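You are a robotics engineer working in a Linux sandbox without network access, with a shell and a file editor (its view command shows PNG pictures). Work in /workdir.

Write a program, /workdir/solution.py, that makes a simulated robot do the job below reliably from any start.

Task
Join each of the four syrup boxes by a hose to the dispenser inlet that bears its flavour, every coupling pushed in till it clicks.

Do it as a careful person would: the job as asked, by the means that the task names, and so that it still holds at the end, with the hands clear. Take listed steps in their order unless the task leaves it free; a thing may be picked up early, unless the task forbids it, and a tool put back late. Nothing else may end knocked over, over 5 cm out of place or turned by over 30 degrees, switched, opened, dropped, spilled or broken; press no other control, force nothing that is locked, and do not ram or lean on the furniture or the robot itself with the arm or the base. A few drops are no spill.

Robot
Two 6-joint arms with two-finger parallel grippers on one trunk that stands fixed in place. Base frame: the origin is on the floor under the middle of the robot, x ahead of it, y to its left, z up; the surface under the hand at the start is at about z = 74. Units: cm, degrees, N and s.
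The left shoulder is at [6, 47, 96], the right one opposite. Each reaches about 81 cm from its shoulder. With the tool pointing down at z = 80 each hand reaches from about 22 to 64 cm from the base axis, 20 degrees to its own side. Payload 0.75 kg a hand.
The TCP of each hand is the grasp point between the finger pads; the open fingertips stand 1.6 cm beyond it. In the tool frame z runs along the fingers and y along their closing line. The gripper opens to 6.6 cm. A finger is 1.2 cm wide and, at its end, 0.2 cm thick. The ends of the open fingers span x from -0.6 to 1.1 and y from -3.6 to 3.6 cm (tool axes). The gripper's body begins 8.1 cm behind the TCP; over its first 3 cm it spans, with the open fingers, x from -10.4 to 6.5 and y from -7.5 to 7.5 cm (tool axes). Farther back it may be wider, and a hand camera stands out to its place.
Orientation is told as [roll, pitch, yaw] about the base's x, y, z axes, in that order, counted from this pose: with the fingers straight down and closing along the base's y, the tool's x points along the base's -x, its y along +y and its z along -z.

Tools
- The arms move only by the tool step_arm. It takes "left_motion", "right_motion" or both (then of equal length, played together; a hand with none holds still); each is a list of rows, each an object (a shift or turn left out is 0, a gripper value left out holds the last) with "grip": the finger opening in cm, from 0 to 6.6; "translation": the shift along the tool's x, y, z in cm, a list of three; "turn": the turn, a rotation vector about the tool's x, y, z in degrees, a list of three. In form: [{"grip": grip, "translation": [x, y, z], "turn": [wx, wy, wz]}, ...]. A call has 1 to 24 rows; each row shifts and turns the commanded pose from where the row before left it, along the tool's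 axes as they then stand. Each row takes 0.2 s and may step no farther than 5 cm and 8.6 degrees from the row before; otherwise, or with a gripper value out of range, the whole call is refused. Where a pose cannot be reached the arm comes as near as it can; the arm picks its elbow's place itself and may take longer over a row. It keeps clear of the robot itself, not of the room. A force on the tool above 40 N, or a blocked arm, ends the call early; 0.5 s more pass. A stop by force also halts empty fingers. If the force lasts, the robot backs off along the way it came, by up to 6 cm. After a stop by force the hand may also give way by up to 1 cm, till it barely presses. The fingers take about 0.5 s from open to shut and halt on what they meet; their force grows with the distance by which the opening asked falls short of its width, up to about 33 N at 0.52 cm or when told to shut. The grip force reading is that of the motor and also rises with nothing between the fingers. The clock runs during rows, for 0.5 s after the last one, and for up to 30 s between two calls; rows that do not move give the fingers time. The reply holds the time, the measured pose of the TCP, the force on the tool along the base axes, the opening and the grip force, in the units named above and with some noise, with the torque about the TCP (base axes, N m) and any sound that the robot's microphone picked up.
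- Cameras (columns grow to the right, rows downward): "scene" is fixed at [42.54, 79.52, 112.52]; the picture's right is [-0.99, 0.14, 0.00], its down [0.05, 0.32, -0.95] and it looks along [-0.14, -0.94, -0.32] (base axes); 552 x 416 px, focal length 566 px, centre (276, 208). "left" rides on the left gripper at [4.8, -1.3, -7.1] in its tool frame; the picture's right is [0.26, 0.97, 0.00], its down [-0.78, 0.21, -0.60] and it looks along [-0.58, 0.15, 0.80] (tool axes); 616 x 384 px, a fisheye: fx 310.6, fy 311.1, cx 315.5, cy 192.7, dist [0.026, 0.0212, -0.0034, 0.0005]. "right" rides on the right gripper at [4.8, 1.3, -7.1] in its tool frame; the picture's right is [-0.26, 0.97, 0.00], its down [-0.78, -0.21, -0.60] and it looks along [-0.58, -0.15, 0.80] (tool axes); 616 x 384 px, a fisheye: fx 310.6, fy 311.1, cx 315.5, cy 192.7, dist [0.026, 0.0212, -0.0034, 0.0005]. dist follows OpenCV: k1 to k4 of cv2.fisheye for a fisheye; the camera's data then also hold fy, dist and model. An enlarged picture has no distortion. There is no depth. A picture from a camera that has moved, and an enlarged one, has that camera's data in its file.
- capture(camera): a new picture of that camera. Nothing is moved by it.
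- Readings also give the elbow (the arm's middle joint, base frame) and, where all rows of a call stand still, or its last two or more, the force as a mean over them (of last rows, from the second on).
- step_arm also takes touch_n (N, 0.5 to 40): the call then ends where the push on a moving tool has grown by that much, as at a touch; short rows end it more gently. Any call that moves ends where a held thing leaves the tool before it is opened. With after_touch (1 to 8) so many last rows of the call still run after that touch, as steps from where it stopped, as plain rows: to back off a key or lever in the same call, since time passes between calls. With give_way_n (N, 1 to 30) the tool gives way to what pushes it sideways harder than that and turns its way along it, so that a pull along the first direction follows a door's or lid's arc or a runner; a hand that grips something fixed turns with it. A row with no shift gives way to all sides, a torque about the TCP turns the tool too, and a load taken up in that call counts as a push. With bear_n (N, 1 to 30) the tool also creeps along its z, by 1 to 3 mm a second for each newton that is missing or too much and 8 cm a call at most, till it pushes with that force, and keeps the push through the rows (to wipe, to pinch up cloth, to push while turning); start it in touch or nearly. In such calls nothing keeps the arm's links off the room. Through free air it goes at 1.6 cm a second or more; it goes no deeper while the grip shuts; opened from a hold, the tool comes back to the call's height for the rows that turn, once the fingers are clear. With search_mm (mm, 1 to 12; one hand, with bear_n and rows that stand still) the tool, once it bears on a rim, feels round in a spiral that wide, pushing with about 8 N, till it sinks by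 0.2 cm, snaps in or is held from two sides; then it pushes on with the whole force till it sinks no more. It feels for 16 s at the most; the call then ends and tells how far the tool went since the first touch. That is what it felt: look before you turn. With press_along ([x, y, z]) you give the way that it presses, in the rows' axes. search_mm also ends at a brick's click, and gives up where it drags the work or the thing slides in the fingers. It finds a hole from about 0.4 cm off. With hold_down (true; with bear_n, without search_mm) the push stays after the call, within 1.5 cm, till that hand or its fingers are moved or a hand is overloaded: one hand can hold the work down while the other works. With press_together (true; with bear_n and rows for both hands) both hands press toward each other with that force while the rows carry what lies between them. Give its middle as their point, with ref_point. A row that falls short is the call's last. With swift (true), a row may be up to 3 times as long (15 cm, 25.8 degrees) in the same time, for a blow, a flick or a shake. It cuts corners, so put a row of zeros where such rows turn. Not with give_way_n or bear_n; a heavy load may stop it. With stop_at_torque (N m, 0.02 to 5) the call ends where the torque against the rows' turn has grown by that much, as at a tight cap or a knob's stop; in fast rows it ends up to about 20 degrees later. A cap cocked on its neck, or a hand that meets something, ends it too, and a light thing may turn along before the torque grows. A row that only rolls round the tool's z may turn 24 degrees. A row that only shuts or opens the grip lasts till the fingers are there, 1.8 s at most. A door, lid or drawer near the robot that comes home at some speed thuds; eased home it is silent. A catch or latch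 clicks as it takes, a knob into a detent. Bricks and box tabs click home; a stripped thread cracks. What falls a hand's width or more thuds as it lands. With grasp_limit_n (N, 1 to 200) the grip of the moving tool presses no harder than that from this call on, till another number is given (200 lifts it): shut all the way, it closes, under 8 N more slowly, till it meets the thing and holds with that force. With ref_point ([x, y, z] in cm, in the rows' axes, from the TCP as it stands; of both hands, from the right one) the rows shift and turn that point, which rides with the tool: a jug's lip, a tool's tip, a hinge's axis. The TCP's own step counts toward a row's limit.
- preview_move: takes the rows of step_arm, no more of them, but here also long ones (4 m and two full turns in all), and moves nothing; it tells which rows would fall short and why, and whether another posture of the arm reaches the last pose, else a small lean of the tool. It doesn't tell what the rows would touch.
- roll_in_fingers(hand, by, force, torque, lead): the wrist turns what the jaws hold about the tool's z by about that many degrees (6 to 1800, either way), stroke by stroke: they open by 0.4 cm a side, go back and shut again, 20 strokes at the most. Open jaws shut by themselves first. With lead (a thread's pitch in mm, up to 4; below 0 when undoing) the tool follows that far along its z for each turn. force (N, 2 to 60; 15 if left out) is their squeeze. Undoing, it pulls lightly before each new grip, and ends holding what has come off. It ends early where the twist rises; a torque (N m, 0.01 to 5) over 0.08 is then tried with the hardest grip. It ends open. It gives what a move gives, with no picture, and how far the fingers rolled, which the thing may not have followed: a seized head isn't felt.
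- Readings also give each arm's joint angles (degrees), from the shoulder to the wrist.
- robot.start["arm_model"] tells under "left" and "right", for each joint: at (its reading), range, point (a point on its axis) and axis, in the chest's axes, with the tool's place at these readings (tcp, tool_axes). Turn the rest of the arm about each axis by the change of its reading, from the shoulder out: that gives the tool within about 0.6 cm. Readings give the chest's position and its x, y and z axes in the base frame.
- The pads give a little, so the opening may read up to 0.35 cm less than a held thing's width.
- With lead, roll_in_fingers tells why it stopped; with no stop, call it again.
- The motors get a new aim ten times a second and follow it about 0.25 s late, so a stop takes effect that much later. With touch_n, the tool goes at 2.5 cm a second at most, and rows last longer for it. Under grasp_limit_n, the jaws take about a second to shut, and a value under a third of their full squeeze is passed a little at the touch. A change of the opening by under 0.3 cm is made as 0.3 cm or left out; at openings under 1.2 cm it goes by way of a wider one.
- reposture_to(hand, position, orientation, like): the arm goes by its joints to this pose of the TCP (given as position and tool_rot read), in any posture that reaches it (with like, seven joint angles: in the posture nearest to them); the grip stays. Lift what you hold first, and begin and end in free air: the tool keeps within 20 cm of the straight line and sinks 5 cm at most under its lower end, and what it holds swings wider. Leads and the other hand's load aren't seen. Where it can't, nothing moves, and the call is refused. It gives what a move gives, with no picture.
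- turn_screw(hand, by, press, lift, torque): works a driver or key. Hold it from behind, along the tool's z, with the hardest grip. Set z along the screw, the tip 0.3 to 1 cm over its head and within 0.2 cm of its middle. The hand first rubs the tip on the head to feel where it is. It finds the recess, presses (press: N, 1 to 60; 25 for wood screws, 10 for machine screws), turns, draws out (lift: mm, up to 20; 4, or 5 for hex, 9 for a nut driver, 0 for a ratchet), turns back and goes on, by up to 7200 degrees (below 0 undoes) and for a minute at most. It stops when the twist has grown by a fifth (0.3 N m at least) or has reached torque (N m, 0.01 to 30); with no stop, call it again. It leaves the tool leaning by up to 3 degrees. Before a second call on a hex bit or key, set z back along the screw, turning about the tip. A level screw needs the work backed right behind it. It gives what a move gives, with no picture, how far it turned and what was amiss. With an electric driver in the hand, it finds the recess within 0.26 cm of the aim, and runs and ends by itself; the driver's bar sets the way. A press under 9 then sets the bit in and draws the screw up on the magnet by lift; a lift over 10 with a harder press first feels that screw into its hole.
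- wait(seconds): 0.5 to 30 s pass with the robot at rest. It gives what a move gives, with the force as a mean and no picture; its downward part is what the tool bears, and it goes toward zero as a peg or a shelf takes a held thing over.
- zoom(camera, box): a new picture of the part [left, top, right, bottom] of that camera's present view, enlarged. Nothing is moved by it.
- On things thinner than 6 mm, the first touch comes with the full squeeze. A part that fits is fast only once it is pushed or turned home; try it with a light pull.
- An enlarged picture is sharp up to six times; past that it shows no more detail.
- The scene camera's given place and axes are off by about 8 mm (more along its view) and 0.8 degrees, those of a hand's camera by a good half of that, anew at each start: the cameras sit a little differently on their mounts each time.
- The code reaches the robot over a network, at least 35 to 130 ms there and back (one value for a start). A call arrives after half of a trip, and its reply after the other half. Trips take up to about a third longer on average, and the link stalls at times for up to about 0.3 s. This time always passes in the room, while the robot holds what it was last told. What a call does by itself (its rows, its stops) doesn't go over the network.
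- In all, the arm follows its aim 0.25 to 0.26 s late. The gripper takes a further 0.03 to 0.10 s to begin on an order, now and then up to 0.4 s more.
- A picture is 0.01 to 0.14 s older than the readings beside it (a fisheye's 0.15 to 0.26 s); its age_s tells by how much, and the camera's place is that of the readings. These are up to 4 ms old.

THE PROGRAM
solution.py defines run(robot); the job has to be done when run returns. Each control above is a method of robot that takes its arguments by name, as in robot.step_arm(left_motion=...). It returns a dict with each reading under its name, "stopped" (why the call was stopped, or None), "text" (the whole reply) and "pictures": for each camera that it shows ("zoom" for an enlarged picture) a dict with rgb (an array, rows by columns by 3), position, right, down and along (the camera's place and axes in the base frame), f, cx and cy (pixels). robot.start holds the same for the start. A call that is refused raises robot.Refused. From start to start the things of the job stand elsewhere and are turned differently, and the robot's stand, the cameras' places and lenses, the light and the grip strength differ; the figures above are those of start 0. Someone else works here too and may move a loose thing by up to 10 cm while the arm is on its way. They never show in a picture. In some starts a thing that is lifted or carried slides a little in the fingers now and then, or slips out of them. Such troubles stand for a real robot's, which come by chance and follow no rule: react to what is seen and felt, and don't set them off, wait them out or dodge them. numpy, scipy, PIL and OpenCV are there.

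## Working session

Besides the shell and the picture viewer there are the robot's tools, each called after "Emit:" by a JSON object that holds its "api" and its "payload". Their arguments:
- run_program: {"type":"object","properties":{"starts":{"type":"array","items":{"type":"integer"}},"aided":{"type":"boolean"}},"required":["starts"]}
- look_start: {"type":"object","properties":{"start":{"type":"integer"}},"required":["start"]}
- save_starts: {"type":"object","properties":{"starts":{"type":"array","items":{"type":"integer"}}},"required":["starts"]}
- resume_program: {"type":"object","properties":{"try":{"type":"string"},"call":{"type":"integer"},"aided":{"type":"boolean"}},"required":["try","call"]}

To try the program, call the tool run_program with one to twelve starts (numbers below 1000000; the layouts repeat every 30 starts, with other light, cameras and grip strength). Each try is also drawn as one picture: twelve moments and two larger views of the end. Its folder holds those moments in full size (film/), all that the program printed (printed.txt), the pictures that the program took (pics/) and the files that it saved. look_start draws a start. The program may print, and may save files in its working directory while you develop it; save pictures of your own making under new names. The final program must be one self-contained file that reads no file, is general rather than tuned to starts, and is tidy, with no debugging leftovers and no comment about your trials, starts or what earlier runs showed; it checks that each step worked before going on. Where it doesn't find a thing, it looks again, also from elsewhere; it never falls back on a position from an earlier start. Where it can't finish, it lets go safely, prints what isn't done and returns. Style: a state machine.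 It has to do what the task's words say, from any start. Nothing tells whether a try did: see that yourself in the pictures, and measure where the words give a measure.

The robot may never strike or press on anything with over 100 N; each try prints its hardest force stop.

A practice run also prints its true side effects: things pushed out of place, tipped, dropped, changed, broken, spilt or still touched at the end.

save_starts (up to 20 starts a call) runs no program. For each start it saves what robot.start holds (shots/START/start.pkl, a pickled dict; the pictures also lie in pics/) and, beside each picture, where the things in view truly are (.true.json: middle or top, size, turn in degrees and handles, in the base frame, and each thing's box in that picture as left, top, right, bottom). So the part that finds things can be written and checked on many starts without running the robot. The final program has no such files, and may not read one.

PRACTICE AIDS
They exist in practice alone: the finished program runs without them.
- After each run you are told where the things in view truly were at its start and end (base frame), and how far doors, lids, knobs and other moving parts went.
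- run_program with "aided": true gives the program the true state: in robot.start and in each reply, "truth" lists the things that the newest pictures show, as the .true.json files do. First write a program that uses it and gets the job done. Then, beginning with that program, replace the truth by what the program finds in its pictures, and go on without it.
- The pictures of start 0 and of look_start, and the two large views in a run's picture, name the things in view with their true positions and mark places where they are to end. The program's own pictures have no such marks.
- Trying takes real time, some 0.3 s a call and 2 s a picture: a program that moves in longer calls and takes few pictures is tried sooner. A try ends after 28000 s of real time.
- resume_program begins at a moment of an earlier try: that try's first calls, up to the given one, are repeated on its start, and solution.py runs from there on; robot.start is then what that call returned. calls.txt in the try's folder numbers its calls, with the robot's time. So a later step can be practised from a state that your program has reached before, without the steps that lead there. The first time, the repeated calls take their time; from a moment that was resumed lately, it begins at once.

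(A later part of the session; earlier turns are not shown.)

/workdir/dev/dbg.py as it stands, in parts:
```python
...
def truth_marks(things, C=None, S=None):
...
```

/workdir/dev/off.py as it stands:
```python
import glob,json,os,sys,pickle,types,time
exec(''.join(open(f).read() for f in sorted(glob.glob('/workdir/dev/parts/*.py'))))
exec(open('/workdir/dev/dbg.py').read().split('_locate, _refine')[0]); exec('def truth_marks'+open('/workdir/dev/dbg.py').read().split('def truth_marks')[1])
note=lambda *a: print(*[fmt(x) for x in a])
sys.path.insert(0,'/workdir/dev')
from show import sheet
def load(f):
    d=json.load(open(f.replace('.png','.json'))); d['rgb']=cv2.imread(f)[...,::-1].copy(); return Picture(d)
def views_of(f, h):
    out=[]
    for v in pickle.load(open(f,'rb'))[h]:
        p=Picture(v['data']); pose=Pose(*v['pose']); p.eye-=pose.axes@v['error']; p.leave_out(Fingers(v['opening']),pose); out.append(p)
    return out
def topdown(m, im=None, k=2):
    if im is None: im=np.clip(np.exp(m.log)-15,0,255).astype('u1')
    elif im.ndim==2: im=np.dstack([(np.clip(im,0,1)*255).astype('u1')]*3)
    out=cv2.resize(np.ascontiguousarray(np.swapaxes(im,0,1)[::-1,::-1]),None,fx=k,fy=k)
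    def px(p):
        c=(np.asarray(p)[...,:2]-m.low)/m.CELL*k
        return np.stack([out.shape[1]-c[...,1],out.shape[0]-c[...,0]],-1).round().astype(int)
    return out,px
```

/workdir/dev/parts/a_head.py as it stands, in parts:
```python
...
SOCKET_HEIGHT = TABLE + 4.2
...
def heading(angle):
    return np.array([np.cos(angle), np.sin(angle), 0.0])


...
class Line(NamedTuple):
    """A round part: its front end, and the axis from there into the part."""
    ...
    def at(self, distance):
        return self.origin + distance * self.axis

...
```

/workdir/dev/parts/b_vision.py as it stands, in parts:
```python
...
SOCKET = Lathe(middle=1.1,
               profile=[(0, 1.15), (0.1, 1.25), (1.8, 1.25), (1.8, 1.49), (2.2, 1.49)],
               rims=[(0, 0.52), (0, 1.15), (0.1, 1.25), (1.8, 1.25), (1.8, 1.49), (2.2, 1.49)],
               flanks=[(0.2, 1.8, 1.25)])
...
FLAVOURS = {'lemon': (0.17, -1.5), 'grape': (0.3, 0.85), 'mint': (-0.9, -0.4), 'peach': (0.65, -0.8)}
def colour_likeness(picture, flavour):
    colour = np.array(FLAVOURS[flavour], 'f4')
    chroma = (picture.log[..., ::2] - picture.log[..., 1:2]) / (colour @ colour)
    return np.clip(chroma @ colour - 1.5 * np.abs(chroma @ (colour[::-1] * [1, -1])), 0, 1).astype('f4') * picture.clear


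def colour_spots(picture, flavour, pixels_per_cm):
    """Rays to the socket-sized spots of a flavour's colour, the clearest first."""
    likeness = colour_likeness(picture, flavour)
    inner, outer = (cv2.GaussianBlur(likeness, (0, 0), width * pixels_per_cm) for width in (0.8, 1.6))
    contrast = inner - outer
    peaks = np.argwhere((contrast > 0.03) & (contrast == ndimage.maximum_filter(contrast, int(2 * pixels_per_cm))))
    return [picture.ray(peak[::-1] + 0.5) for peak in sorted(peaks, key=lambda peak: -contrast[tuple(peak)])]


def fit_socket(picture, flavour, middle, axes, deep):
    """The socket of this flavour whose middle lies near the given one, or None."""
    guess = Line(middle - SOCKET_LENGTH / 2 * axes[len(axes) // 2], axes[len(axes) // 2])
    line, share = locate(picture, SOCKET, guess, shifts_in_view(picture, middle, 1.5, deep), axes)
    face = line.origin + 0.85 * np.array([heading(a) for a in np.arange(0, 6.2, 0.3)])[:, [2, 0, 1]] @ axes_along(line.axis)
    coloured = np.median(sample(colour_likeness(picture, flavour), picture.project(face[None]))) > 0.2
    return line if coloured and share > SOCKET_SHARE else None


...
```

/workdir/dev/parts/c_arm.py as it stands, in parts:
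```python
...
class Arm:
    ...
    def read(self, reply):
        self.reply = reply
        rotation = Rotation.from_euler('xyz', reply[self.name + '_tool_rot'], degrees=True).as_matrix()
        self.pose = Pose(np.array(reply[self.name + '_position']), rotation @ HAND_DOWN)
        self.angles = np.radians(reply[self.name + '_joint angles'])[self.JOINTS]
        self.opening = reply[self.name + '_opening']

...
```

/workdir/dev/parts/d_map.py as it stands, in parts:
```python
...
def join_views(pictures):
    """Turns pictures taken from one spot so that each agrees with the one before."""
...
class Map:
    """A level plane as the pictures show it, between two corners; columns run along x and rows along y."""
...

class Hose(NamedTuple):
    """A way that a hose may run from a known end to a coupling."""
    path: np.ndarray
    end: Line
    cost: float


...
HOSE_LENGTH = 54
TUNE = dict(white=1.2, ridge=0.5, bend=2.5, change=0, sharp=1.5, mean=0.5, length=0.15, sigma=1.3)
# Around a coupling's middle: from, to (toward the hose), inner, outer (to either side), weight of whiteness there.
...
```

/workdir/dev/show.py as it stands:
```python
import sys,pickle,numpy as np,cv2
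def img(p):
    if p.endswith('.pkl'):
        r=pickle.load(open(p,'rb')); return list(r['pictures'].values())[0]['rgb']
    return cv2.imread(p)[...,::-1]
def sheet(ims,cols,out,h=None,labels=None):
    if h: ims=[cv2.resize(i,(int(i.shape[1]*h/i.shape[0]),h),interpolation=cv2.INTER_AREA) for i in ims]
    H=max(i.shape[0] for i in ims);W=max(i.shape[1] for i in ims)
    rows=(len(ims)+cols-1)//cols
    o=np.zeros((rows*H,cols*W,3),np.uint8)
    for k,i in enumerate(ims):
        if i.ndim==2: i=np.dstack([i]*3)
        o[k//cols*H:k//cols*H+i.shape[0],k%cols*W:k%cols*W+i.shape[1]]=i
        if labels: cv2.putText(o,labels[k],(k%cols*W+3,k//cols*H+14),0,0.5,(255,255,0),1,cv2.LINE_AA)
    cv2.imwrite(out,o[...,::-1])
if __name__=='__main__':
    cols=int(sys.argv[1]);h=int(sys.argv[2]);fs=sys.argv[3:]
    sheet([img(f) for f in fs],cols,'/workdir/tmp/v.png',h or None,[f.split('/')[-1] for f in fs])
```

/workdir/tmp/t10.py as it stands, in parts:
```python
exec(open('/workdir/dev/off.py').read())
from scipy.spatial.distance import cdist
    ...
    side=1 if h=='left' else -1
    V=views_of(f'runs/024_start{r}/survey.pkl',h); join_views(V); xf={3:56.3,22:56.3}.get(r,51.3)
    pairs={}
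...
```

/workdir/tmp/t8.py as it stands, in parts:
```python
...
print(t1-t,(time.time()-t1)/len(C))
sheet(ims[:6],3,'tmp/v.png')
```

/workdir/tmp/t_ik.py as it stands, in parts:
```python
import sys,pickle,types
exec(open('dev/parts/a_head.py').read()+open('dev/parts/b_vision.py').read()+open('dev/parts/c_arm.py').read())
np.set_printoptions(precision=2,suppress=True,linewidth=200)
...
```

```bash
cd /workdir; python3 - <<'E'
p='dev/parts/d_map.py'; s=open(p).read()
s=s.replace("TUNE = dict(white=1.2, ridge=0.5, bend=2.5,","TUNE = dict(white=1.5, ridge=1.0, bend=6,")
s=s.replace('''class Hose(NamedTuple):''','''def front_direction(area, flavour, socket):
    """The axis of a socket, from the level edges of the coloured label above it."""
    likeness = cv2.GaussianBlur(colour_likeness(area, flavour), (0, 0), 1.5)
    dy, dx = np.gradient(likeness)
    near = (np.abs(area.points - socket - [8, 0, 0]) < [5.5, 12, 1]).all(2)
    slants = np.degrees(np.arctan(dy[near] / (dx[near] + 1e-9)))
    votes, edges = np.histogram(slants, 71, (-35.5, 35.5), weights=np.hypot(dx, dy)[near] ** 2)
    return heading(np.radians(edges[ndimage.gaussian_filter1d(votes, 2).argmax()] + 0.5))


def find_sockets(area):
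    """The spouts and inlets on a map at their height: the coloured spots that have no other in front of them."""
    spots = [(flavour, area.point(spot)) for flavour in FLAVOURS for spot in colour_spots(area, flavour, 1 / area.CELL, 0.1)]
    spots = [(flavour, point) for flavour, point in spots
             if not any(point[0] - other[0] > max(2, 0.6 * abs(point[1] - other[1])) for _, other in spots)]
    sockets = {}
    for flavour, point in spots:
        in_row = any(name != flavour and 3.5 < np.linalg.norm(other - point) < 7 for name, other in spots)
        axis = front_direction(area, flavour, point)
        sockets.setdefault((flavour, 'inlet' if in_row else 'box'), Line(point - SOCKET.middle * axis, axis))
    return sockets


class Hose(NamedTuple):''')
open(p,'w').write(s)
p='dev/parts/b_vision.py'; s=open(p).read()
a=s.index("def colour_spots"); b=s.index("def fit_socket")
s=s[:a]+'''def colour_spots(picture, flavour, pixels_per_cm, least):
    """The pixels of the socket-sized spots of a flavour's colour, the clearest first."""
    likeness = colour_likeness(picture, flavour)
    inner, outer = (cv2.GaussianBlur(likeness, (0, 0), width * pixels_per_cm) for width in (0.8, 1.6))
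    contrast = inner - outer
    peaks = np.argwhere((contrast > least) & (contrast == ndimage.maximum_filter(contrast, int(3 * pixels_per_cm))))
    return [peak[::-1] + 0.5 for peak in sorted(peaks, key=lambda peak: -contrast[tuple(peak)])]


'''+s[b:]
open(p,'w').write(s)
E
cat > tmp/t11.py <<'E'
exec(open('/workdir/dev/off.py').read())
ims=[]
for r in (3,14,27,8,22):
  for h,side in(('left',1),('right',-1)):
    V=views_of(f'runs/024_start{r}/survey.pkl',h); join_views(V)
    T={}
    for v in pickle.load(open(f'runs/024_start{r}/survey.pkl','rb'))[h]: truth_marks(v['truth'],[],T)
    m=Map(V,(35,side*22-42),(72,side*22+42),SOCKET_HEIGHT); S=find_sockets(m)
    im,px=topdown(m,k=1.5)
    for f in FLAVOURS:
        L=colour_likeness(m,f); c=cv2.GaussianBlur(L,(0,0),4)-cv2.GaussianBlur(L,(0,0),8)
        for sp in colour_spots(m,f,5,0.05): cv2.putText(im,'%s%d'%(f[0],100*c[int(sp[1]),int(sp[0])]),px(m.point(sp)),0,.4,(255,255,255),1)
    for k,l in S.items(): cv2.line(im,px(l.origin),px(l.at(-4)),(255,0,0) if k[1]=='box' else (0,0,0),2)
    print(r,h,' '.join('%s%s(%.1f %.1f %.0f)'%(k[0][0],k[1][0],*(l.origin-T[k].origin)[:2],np.degrees(np.cross(T[k].axis,l.axis)[2])) if k in T else str(k) for k,l in S.items()))
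    ims.append(im)
sheet(ims[:9],3,'tmp/v.png')
E
python3 tmp/t11.py
```

```text
3 left li(1.1 -0.4 1) lb(0.2 -0.3 3) gb(0.3 -0.4 2) gi(1.1 -0.8 2) mi(0.1 -0.4 1) pi(1.5 -1.0 2)
3 right li(1.7 -1.8 1) ('grape', 'box') gi(1.7 -1.4 2) mb(0.5 -1.7 2) mi(0.7 -1.6 0) pi(1.9 -1.4 2) pb(1.4 -1.3 1)
14 left li(-0.1 2.2 -1) lb(-0.0 1.5 0) gb(-0.1 1.5 0) gi(-0.1 2.3 -3) mi(-0.5 1.8 -1) mb(-0.3 3.0 33) pi(0.1 2.4 -2)
14 right li(0.7 1.0 0) gi(0.7 1.0 1) mb(0.3 0.6 0) mi(0.5 1.6 1) pi(0.9 1.0 0) pb(0.7 0.7 0)
27 left li(0.3 0.0 0) lb(-0.4 -0.9 1) gb(-0.1 -0.1 1) gi(0.1 0.0 -1) mi(-0.7 -0.0 1) ('mint', 'box') pi(0.3 -0.1 3)
27 right ('lemon', 'inlet') ('grape', 'inlet') mb(0.3 -1.0 -1) ('mint', 'inlet') ('peach', 'inlet') pb(0.9 -1.2 -1)
8 left li(1.9 -3.7 3) lb(-0.4 -2.3 6) gb(0.6 -2.2 5) gi(2.3 -4.3 3) mi(1.1 -2.9 6) pi(2.7 -5.1 4)
8 right li(1.5 -0.2 0) gi(1.3 -0.2 0) ('grape', 'box') mb(0.7 -0.1 -1) mi(1.3 0.0 0) pi(1.3 -0.2 -1) pb(0.7 -0.3 -1)
22 left ('lemon', 'box') li(1.5 -0.8 2) gb(0.9 -0.6 4) gi(1.9 -1.4 -1) mi(0.5 -0.7 5) pi(2.1 -1.4 -8)
22 right li(-0.9 0.6 -1) gi(-0.9 0.6 0) ('grape', 'box') mb(-1.3 0.5 0) mi(-1.7 0.5 -7) pi(-0.7 0.6 -1) pb(-0.9 1.2 -1)
```

View /workdir/tmp/v.png

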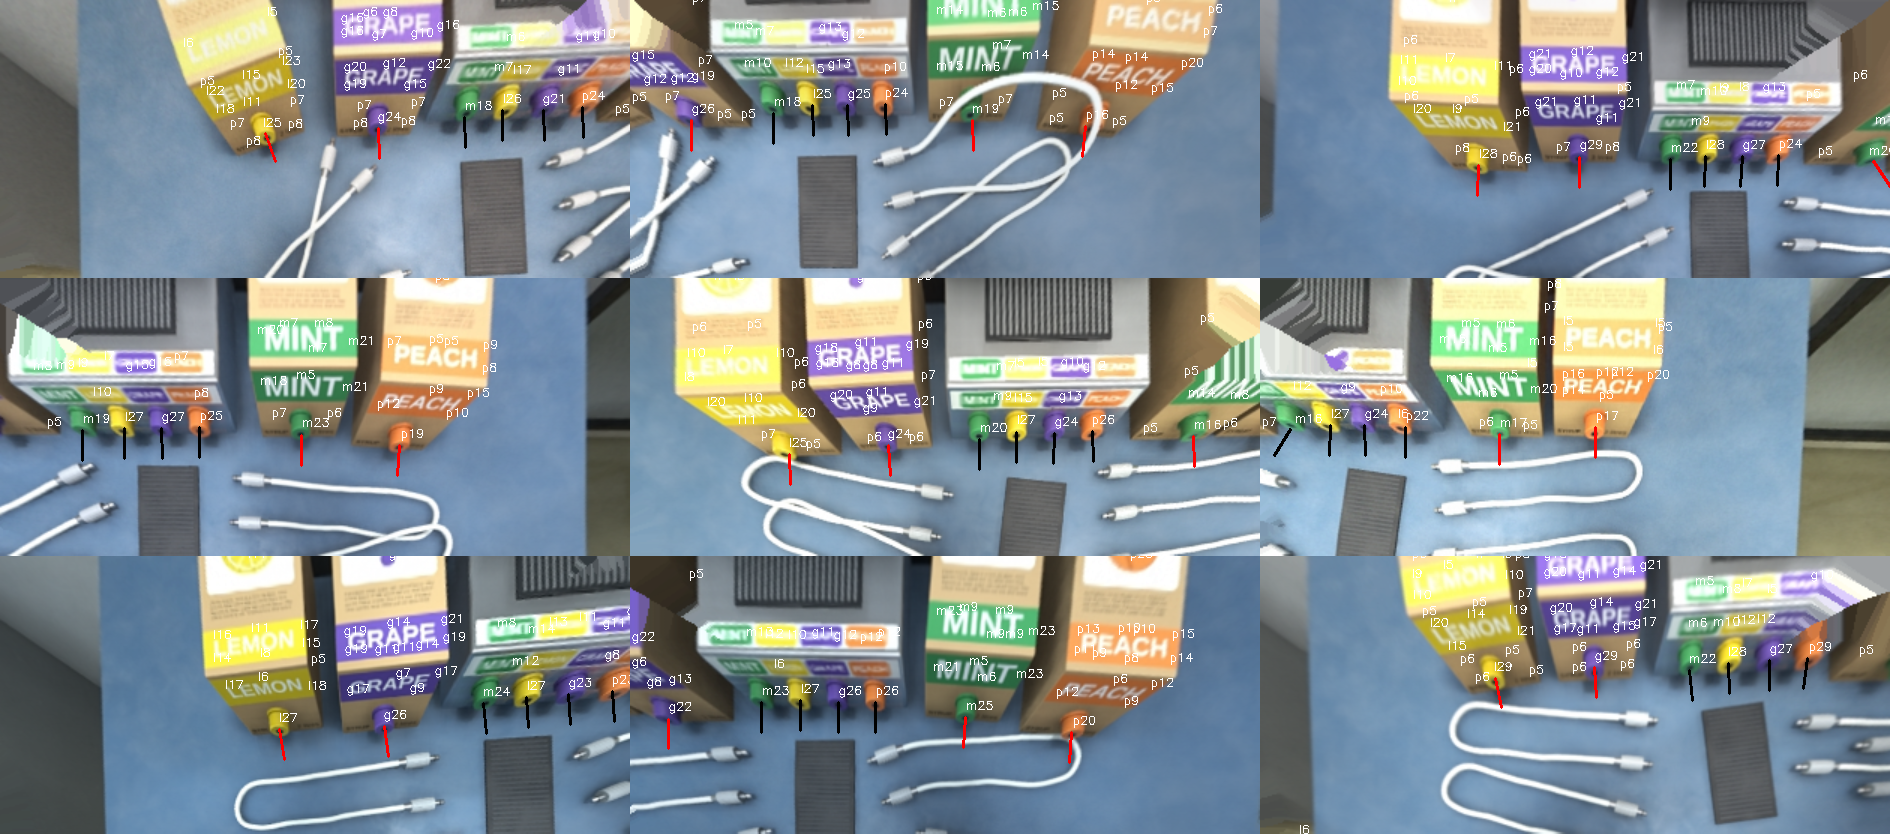

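```bash
cd /workdir; grep -h -i -o ".\{80\}out of reach.\{0,260\}" runs/*/log.txt runs/*/printed.txt | cut -c1-400 | head -3; grep -h -i "reach" runs/*/log.txt runs/*/printed.txt | cut -c1-420 | head -4; grep -h -o "stopped in row[^']*touch[^']*" runs/*/log.txt | head -2 | cut -c1-400; grep -n "reposture" dev/*.py runs/*/solution.py | cut -c1-260 | head -3
```

```text
1.63, 84.18] [0.1, -19.8, 0.2] F [-5.2, 5.4, 0.7] op 4.0 0.0 t 3.5  ['left hand out of reach, approached as far as the arm can: row 2 (row 2: joint 2 at its end (1 is at the shoulder); short by 1.9 cm and 0.0 degrees)']
.51, 83.83] [0.0, -19.9, -0.1] F [-2.4, 1.7, 1.9] op 4.0 0.0 t 4.4  ['left hand out of reach, approached as far as the arm can: row 1 (row 1: joint 2 at its end (1 is at the shoulder); short by 0.6 cm and 0.0 degrees)']
57, 83.86] [-0.2, -20.1, 0.0] F [-1.3, 1.3, 2.0] op 0.0 25.6 t 6.2  ['left hand out of reach, approached as far as the arm can: row 1 (row 1: joint 2 at its end (1 is at the shoulder); short by 0.6 cm and 0.0 degrees)']
go cmd [52.15  1.63 84.18] -> [52.15, 1.63, 84.18] [0.1, -19.8, 0.2] F [-5.2, 5.4, 0.7] op 4.0 0.0 t 3.5  ['left hand out of reach, approached as far as the arm can: row 2 (row 2: joint 2 at its end (1 is at the shoulder); short by 1.9 cm and 0.0 degrees)']
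go cmd [52.22  1.51 83.83] -> [52.22, 1.51, 83.83] [0.0, -19.9, -0.1] F [-2.4, 1.7, 1.9] op 4.0 0.0 t 4.4  ['left hand out of reach, approached as far as the arm can: row 1 (row 1: joint 2 at its end (1 is at the shoulder); short by 0.6 cm and 0.0 degrees)']
go cmd [52.46  1.57 83.86] -> [52.46, 1.57, 83.86] [-0.2, -20.1, 0.0] F [-1.3, 1.3, 2.0] op 0.0 25.6 t 6.2  ['left hand out of reach, approached as far as the arm can: row 1 (row 1: joint 2 at its end (1 is at the shoulder); short by 0.6 cm and 0.0 degrees)']
go cmd [52.66  1.97 83.72] -> [52.66, 1.97, 83.72] [0.0, -20.0, 0.5] F [-5.9, 7.4, 1.6] op 0.0 25.9 t 10.4  ['left hand out of reach, approached as far as the arm can: row 1 (row 1: joint 2 at its end (1 is at the shoulder); short by 0.6 cm and 0.0 degrees)']
```

```bash
cd /workdir; ls; ls dev dev/parts tmp | head -150; wc -l dev/parts/*; cat dev/build.sh; cat dev/dbg.py
```

```text
dev
pics
runs
shots
solution.py
start0
tmp
dev:
__pycache__
build.sh
cal0.py
dbg.py
errs.py
exp1.py
fit0.py
geo1.py
geo2.py
geo3.py
kin.py
lib.py
models0.py
off.py
parts
res.py
show.py
stiff.py
stiff2.py
stiff3.py
stiff4.py
truecam.py

dev/parts:
a_head.py
b_vision.py
c_arm.py
d_map.py
f_hand.py

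tmp:
blk.py
cal0.pkl
cal0.txt
db.py
e2.py
e3.py
errs.pkl
grip.py
m0.png
m12.png
m16.png
m20.png
m24.png
m28.png
m4.png
m8.png
mont.py
mont2.py
s20.png
s8.png
t1.py
t10.py
t11.py
t2.py
t3.py
t4.py
t5.py
t6.py
t7.py
t8.py
t9.py
t_ik.py
v.png
   93 dev/parts/a_head.py
  251 dev/parts/b_vision.py
  150 dev/parts/c_arm.py
  172 dev/parts/d_map.py
  116 dev/parts/f_hand.py
  782 total
#!/bin/bash
# build.sh [extra files...] -> solution.py
cd /workdir; cat dev/parts/*.py "$@" > solution.py
# ---- development helpers
import pickle
np.set_printoptions(precision=2, suppress=True, linewidth=220)
def fmt(a):
    if isinstance(a, Line): return f'L({a.origin} {a.axis})'
    if isinstance(a, (float, np.floating)): return f'{a:.2f}'
    return str(a)
def note(*a):
    with open('log.txt', 'a') as f: print(*[fmt(x) for x in a], file=f)
_count = [0]
def save_img(name, rgb):
    _count[0] += 1
    cv2.imwrite(f'd{_count[0]:03d}_{name}.jpg', rgb[..., ::-1], [1, 88])
def draw_fit(picture, shape, line, text=''):
    im = (255 * (picture.rgb / 255.) ** 0.7).astype('u1').copy()
    im[~picture.clear, 2] = 120
    for u in picture.project(shape.outline(line, picture.eye)[0]):
        if np.isfinite(u).all() and np.abs(u).max() < 5000: cv2.circle(im, (int(u[0]), int(u[1])), 1, (255, 0, 0), -1)
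    cv2.putText(im, text, (5, 40), 0, 0.8, (255, 255, 0), 2)
    return im
_locate, _refine, _inside = locate, refine, [0]
def locate(picture, shape, *a, **k):
    _inside[0] = 1; r = _locate(picture, shape, *a, **k); _inside[0] = 0
    save_img('loc_' + ('S' if shape is SOCKET else 'C'), draw_fit(picture, shape, r[0], f'{r[1]:.2f}')); return r
def refine(picture, shape, *a, **k):
    r = _refine(picture, shape, *a, **k)
    if not _inside[0]: save_img('ref_' + ('S' if shape is SOCKET else 'C'), draw_fit(picture, shape, r[0], f'{r[1]:.2f}'))
    return r
def truth_marks(things, C=None, S=None):
    C = [] if C is None else C; S = {} if S is None else S
    for t in things:
        if t['name'] == 'syrup hose': hose = t
        if 'coupling' in t['name']:
            c = np.array(t['centre']); k = np.array(hose['corners']); d = np.linalg.norm(k - c, axis=1); a = unit(k[d.argmin()] - c)
            if d.min() < 3.2 and not any(np.linalg.norm(o.at(2.85) - c) < 1 for o in C): C.append(Line(c - 2.85 * a, a))
        if 'box' in t['name']:
            a = heading(np.radians(t['yaw'] + 90)); S[t['name'].split()[0], 'box'] = Line(np.array([*t['centre'][:2], 78.2]) - 11.6 * a, a)
        if 'disp' in t['name']:
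            for n, dy in zip(('mint', 'lemon', 'grape', 'peach'), (7.5, 2.5, -2.5, -7.5)): S[n, 'inlet'] = Line(np.array([t['centre'][0] - 11.6, t['centre'][1] + dy, 78.2]), X)
    return C, S
```

```bash
cd /workdir; cat dev/parts/a_head.py dev/parts/b_vision.py
```

```text
"""Joins each syrup box by a hose to the dispenser inlet of its flavour.

Units are cm, N and radians; places are in the base frame unless a name says otherwise.
"""
import itertools
from dataclasses import dataclass, field
from typing import NamedTuple

import cv2
import numpy as np
from scipy import ndimage, sparse
from scipy.sparse.csgraph import dijkstra
from scipy.spatial.transform import Rotation

TABLE = 74.0
SOCKET_HEIGHT = TABLE + 4.2
X, Y, UP = np.eye(3)


# ------------------------------------------------------------------ geometry

def unit(v):
    return v / np.linalg.norm(v, axis=-1, keepdims=True)


def turn(rotation_vector):
    return Rotation.from_rotvec(rotation_vector).as_matrix()


def turn_vector(matrix):
    return Rotation.from_matrix(matrix).as_rotvec()


def turn_between(a, b):
    """The smallest rotation that takes the direction a to b."""
    normal = np.cross(a, b)
    sine = np.linalg.norm(normal) + 1e-12
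    return turn(normal / sine * np.arctan2(sine, a @ b))


def heading(angle):
    return np.array([np.cos(angle), np.sin(angle), 0.0])


def axes_along(axis):
    """Rows: the axis, the level direction to its left, and the one above both."""
    left = unit(np.cross(UP, axis))
    return np.array([axis, left, np.cross(axis, left)])


def grid(*ranges):
    return np.stack(np.meshgrid(*ranges, indexing='ij'), -1).reshape(-1, len(ranges))


class Pose(NamedTuple):
    """A place of the TCP; the columns of `axes` are the tool's axes."""
    position: np.ndarray
    axes: np.ndarray

    def shifted(self, by):
        return Pose(self.position + by, self.axes)

    def to_base(self, points):
        return self.position + points @ self.axes.T

    def to_tool(self, points):
        return (points - self.position) @ self.axes


class Line(NamedTuple):
    """A round part: its front end, and the axis from there into the part."""
    origin: np.ndarray
    axis: np.ndarray

    def at(self, distance):
        return self.origin + distance * self.axis

    def to_base(self, pose):
        return Line(pose.to_base(self.origin), pose.axes @ self.axis)

    def to_tool(self, pose):
        return Line(pose.to_tool(self.origin), self.axis @ pose.axes)


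HAND_DOWN = np.diag([-1.0, 1.0, -1.0])


def hand_axes(forward, tilt, roll=0.0):
    """Tool axes for a hand that faces `forward`, leans back by `tilt` and to its right by `roll` degrees."""
    lean = turn(np.radians(roll) * X) @ turn(-np.radians(tilt) * Y)
    return axes_along(forward).T @ lean @ HAND_DOWN


# ------------------------------------------------------------------ pictures and outline fitting

class Picture:
    """An image with the model of the camera that took it."""

    def __init__(self, data):
        self.rgb = data['rgb']
        self.size = np.array(self.rgb.shape[1::-1])
        self.eye = np.array(data['position'], float)
        self.axes = np.array([data['right'], data['down'], data['along']], float)
        self.focal = np.array([data['f'], data.get('fy', data['f'])])
        self.centre = np.array([data['cx'], data['cy']])
        self.fisheye = data['dist'] if data.get('model') == 'fisheye' else None
        self.log = np.log(cv2.GaussianBlur(self.rgb.astype('f4'), (0, 0), 0.8) + 15)
        self.clear = np.pad(np.ones(self.size[::-1] - 8, bool), 4)

    def project(self, points):
        local = (points - self.eye) @ self.axes.T
        sideways, ahead = local[..., :2], local[..., 2:]
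        if self.fisheye is None:
            return self.centre + self.focal * sideways / np.maximum(ahead, 1e-3)
        radius = np.linalg.norm(sideways, axis=-1, keepdims=True) + 1e-9
        angle = np.arctan2(radius, ahead)
        bent = angle * np.polyval([*self.fisheye[::-1], 1], angle ** 2)
        return self.centre + self.focal * sideways * bent / radius

    def ray(self, pixels):
        sideways = (np.asarray(pixels) - self.centre) / self.focal
        bent = np.linalg.norm(sideways, axis=-1, keepdims=True) + 1e-9
        angle = np.arctan(bent)
        for _ in range(0 if self.fisheye is None else 6):
            angle = bent / np.polyval([*self.fisheye[::-1], 1], angle ** 2)
        return np.concatenate([sideways / bent * np.sin(angle), np.cos(angle)], -1) @ self.axes

    def point(self, pixels, height):
        """Where the rays of these pixels come down to a height."""
        rays = self.ray(pixels)
        return self.eye + rays * (self.eye[2] - height) / np.maximum(-rays[..., 2:], 0.05)

    def shows(self, pixels):
        column, row = np.moveaxis(np.clip(pixels, 0, self.size - 1).astype(int), -1, 0)
        return self.clear[row, column]

    def leave_out(self, fingers, pose):
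        """Marks the pixels that show the fingers."""
        pixels = np.indices(self.size).T + 0.5
        self.clear &= ~fingers.hide(pose.to_tool(self.eye), self.ray(pixels) @ pose.axes)

    def pixels_per_cm(self, point):
        return np.linalg.norm(self.project(point + 0.1 * self.axes[0]) - self.project(point)) * 10


def sample(image, pixels):
    """Values of an image at a two-dimensional array of places."""
    return cv2.remap(image, (pixels - 0.5).astype('f4'), None, cv2.INTER_LINEAR, borderMode=cv2.BORDER_REPLICATE)


@dataclass
class Lathe:
    """A turned shape, given by pairs (distance from its front end, radius)."""
    middle: float
    profile: list
    rims: list
    flanks: list

    def hides(self, line, eye, points):
        """Which of the points lie behind this shape as seen from the eye."""
        steps = np.r_[0.03, np.arange(0.06, 7, 0.07)][:, None]
        local = (points[:, None] + steps * unit(eye - points)[:, None] - line.origin) @ axes_along(line.axis).T
        lengths, radii = np.array(self.profile).T
        radius = np.interp(local[..., 0], lengths + 1e-6 * np.arange(len(lengths)), radii, left=0, right=0)
        return (np.hypot(local[..., 1], local[..., 2]) < radius - 0.004).any(1)

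    def outline(self, line, eye):
        """Points of the visible edges, and the edges' directions there."""
        frame = axes_along(line.axis)
        seen_from = frame @ (eye - line.origin)
        facing = np.arctan2(seen_from[2], seen_from[1])
        rows = []
        around = facing + (np.arange(40) + 0.5) * np.pi / 20
        for length, radius in self.rims:
            rows += [(length, radius * np.cos(a), radius * np.sin(a), 0, -np.sin(a), np.cos(a)) for a in around]
        for first, last, radius in self.flanks:
            half = np.arccos(min(1, radius / np.hypot(*seen_from[1:])))
            for a, length in itertools.product((facing - half, facing + half), np.arange(first, last, 0.12)):
                rows.append((length, radius * np.cos(a), radius * np.sin(a), 1, 0, 0))
        rows = np.array(rows)
        points, tangents = line.origin + rows[:, :3] @ frame, rows[:, 3:] @ frame
        visible = ~self.hides(line, eye, points)
        return points[visible], tangents[visible]


SOCKET = Lathe(middle=1.1,
               profile=[(0, 1.15), (0.1, 1.25), (1.8, 1.25), (1.8, 1.49), (2.2, 1.49)],
               rims=[(0, 0.52), (0, 1.15), (0.1, 1.25), (1.8, 1.25), (1.8, 1.49), (2.2, 1.49)],
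               flanks=[(0.2, 1.8, 1.25)])
COUPLING = Lathe(middle=3.1,
                 profile=[(0, 0.29), (0.12, 0.385), (1.48, 0.385), (1.48, 0.8), (1.58, 0.9), (4.59, 0.9), (4.69, 0.8),
                          (4.69, 0.6), (5.7, 0.53), (5.7, 0.4), (6.7, 0.4)],
                 rims=[(0.12, 0.385), (1.58, 0.9), (4.59, 0.9), (4.69, 0.8), (5.7, 0.53)],
                 flanks=[(1.64, 2.05, 0.9), (2.2, 4.1, 0.92), (4.2, 4.59, 0.9)])
SOCKET_LENGTH = 2.2
STEM_LENGTH = 1.48
COUPLING_LENGTH = 5.7


class Fingers:
    """The two fingers as the hand's camera sees them, in the tool's axes."""
    # One finger, shut: its knuckle, down its rear edge, across its tip and up its front edge.
    CORNERS = np.array([(1.8, 6, -2.7), (1.8, 2.05, -2.7), (1.45, 1.53, -1.47), (0.8, 0.18, 1.66),
                        (0.63, 0.02, 1.67), (-0.19, 0.02, 1.67), (-1.25, 0.31, -1.44)])
    middle = 0.0

    def __init__(self, opening):
        self.corners = {side: (self.CORNERS + opening / 2 * Y) * [1, side, 1] for side in (1, -1)}

    def outline(self, line, eye):
        edges = [(corners[i], corners[i + 1]) for corners in self.corners.values() for i in (2, 4, 5)]
        rows = [(a + along * unit(b - a), unit(b - a)) for a, b in edges
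                for along in np.arange(0.1, np.linalg.norm(b - a) - 0.05, 0.12)]
        return line.origin + np.array(rows)[:, 0], np.array(rows)[:, 1]

    def hide(self, eye, rays):
        hidden = False
        for side, corners in self.corners.items():
            normals = -side * unit(np.cross(corners[:-1] - eye, corners[1:] - eye))
            knuckle, _, rear, _, tip, front = np.moveaxis(rays @ normals.T > -0.012, -1, 0)
            hidden = hidden | (knuckle | rear) & tip & front
        return hidden


def edge_normals(picture, points, tangents):
    pixels = picture.project(points)
    along = unit(picture.project(points + 0.01 * tangents) - pixels)
    return pixels, np.c_[-along[:, 1], along[:, 0]]


def likely_lines(picture, shape, guess, shifts, axes, blur, count):
    """Those of the shifted and turned guesses whose outlines agree best with the picture's edges."""
    sigma = blur * picture.pixels_per_cm(guess.at(shape.middle))
    smooth = cv2.GaussianBlur(picture.log, (0, 0), max(0.5, sigma / 3))
    dx, dy = (cv2.Sobel(smooth, -1, *order, scale=sigma / 8) for order in ((1, 0), (0, 1)))
    tensor = np.dstack([(dx * dx - dy * dy).sum(2), 2 * (dx * dy).sum(2), (dx * dx + dy * dy).sum(2)])
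    tensor = cv2.GaussianBlur(tensor[..., :2] / (tensor[..., 2:] + 0.004) * picture.clear[..., None], (0, 0), sigma)
    found = []
    for axis in axes:
        line = Line(guess.at(shape.middle) - shape.middle * axis, axis)
        points, tangents = shape.outline(line, picture.eye)
        nx, ny = edge_normals(picture, points, tangents)[1].T
        pixels = picture.project(points + shifts[:, None])
        scores = (sample(tensor, pixels) * np.c_[nx * nx - ny * ny, 2 * nx * ny]).sum(2).mean(1)
        found += [(scores[i], Line(line.origin + shifts[i], axis)) for i in np.argsort(-scores)[:20 * count]]
    lines = []
    for _, line in sorted(found, key=lambda item: -item[0]):
        if all(np.linalg.norm(line.origin - other.origin) > 4 * blur for other in lines):
            lines.append(line)
    return lines[:count]


def nearest_edges(picture, pixels, normals, reach):
    """For each pixel the offset of the clearest edge nearby along its normal, and whether there is one."""
    offsets = np.arange(-reach - 2, reach + 2.1, 0.5)
    across = pixels[:, None] + normals[:, None] * offsets[:, None]
    along = normals[:, None, ::-1] * [2, -2]
    values = sum(sample(picture.log, across + side * along) for side in (-1, 0, 1)) / 3
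    slope, offsets = np.linalg.norm(values[:, 4:] - values[:, :-4], axis=2), offsets[3:-3]
    before, here, after = slope[:, :-2], slope[:, 1:-1], slope[:, 2:]
    merit = ((here > before) & (here >= after)) * np.minimum(here, 0.3) * np.exp(-(offsets / reach) ** 2)
    best = np.arange(len(pixels)), merit.argmax(1)
    fraction = 0.25 * (after - before)[best] / np.maximum((2 * here - before - after)[best], 1e-6)
    return offsets[best[1]] + fraction, (merit[best] > 0) & (here[best] > 0.05)


def refine(picture, shape, line, fixed_axis=False, covered=None):
    """Fits the shape's outline to the edges; returns its line and the share of the outline that met one."""
    scale = picture.pixels_per_cm(line.at(1))
    damping = np.diag([2, 2, 2] + [1e9 if fixed_axis else 50] * 2)
    share = 0.0
    for reach in np.maximum(np.array([0.14, 0.1, 0.07, 0.05, 0.035, 0.025, 0.025]) * scale, 2):
        points, tangents = shape.outline(line, picture.eye)
        usable = picture.shows(picture.project(points))
        if covered is not None:
            usable &= ~covered(points)
        if usable.sum() < 0.35 * len(points):
            return line, 0.0
        points = points[usable]
        pixels, normals = edge_normals(picture, points, tangents[usable])
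        offsets, present = nearest_edges(picture, pixels, normals, reach)
        pivots = axes_along(line.axis)[1:]
        moves = [*np.eye(3), *(np.cross(pivot, points - line.origin) for pivot in pivots)]
        slopes = np.array([((picture.project(points + 1e-3 * move) - pixels) * normals).sum(1) for move in moves]) * 1e3
        change = np.zeros(5)
        for _ in range(6):
            misses = offsets - change @ slopes
            weighted = slopes * present / (1 + (misses / max(reach / 4, 0.6)) ** 2)
            change = np.linalg.solve(weighted @ slopes.T + damping, weighted @ offsets)
        line = Line(line.origin + change[:3], turn(change[3:] @ pivots) @ line.axis)
        share = np.mean(present & (np.abs(misses) < 1))
    return line, share


def locate(picture, shape, guess, shifts, axes, blur=0.07, count=4, **options):
    """The best fit of the shape among the shifts and axes around the guess, and its share of met edges."""
    starts = likely_lines(picture, shape, guess, shifts, axes, blur, count)
    return max((refine(picture, shape, start, **options) for start in starts), key=lambda fit: fit[1])


def shifts_in_view(picture, point, sideways, deep, step=0.1):
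    """Shifts of a point: finely across the line of sight, coarsely along it."""
    across = np.arange(-sideways, sideways + 1e-6, step)
    return grid(np.arange(-deep, deep + 1e-6, 0.5), across, across) @ axes_along(unit(point - picture.eye))


def axes_near(axis, yaws=(0,), pitches=(0,)):
    _, left, up = axes_along(axis)
    return [turn(np.radians(yaw * up + pitch * left)) @ axis for yaw in yaws for pitch in pitches]


# ------------------------------------------------------------------ sockets

# Colours as log(red / green), log(blue / green).
FLAVOURS = {'lemon': (0.17, -1.5), 'grape': (0.3, 0.85), 'mint': (-0.9, -0.4), 'peach': (0.65, -0.8)}


def colour_likeness(picture, flavour):
    colour = np.array(FLAVOURS[flavour], 'f4')
    chroma = (picture.log[..., ::2] - picture.log[..., 1:2]) / (colour @ colour)
    return np.clip(chroma @ colour - 1.5 * np.abs(chroma @ (colour[::-1] * [1, -1])), 0, 1).astype('f4') * picture.clear


def colour_spots(picture, flavour, pixels_per_cm, least):
    """The pixels of the socket-sized spots of a flavour's colour, the clearest first."""
    likeness = colour_likeness(picture, flavour)
    inner, outer = (cv2.GaussianBlur(likeness, (0, 0), width * pixels_per_cm) for width in (0.8, 1.6))
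    contrast = inner - outer
    peaks = np.argwhere((contrast > least) & (contrast == ndimage.maximum_filter(contrast, int(3 * pixels_per_cm))))
    return [peak[::-1] + 0.5 for peak in sorted(peaks, key=lambda peak: -contrast[tuple(peak)])]


def fit_socket(picture, flavour, middle, axes, deep):
    """The socket of this flavour whose middle lies near the given one, or None."""
    guess = Line(middle - SOCKET_LENGTH / 2 * axes[len(axes) // 2], axes[len(axes) // 2])
    line, share = locate(picture, SOCKET, guess, shifts_in_view(picture, middle, 1.5, deep), axes)
    face = line.origin + 0.85 * np.array([heading(a) for a in np.arange(0, 6.2, 0.3)])[:, [2, 0, 1]] @ axes_along(line.axis)
    coloured = np.median(sample(colour_likeness(picture, flavour), picture.project(face[None]))) > 0.2
    return line if coloured and share > SOCKET_SHARE else None


SOCKET_SHARE = 0.45
```

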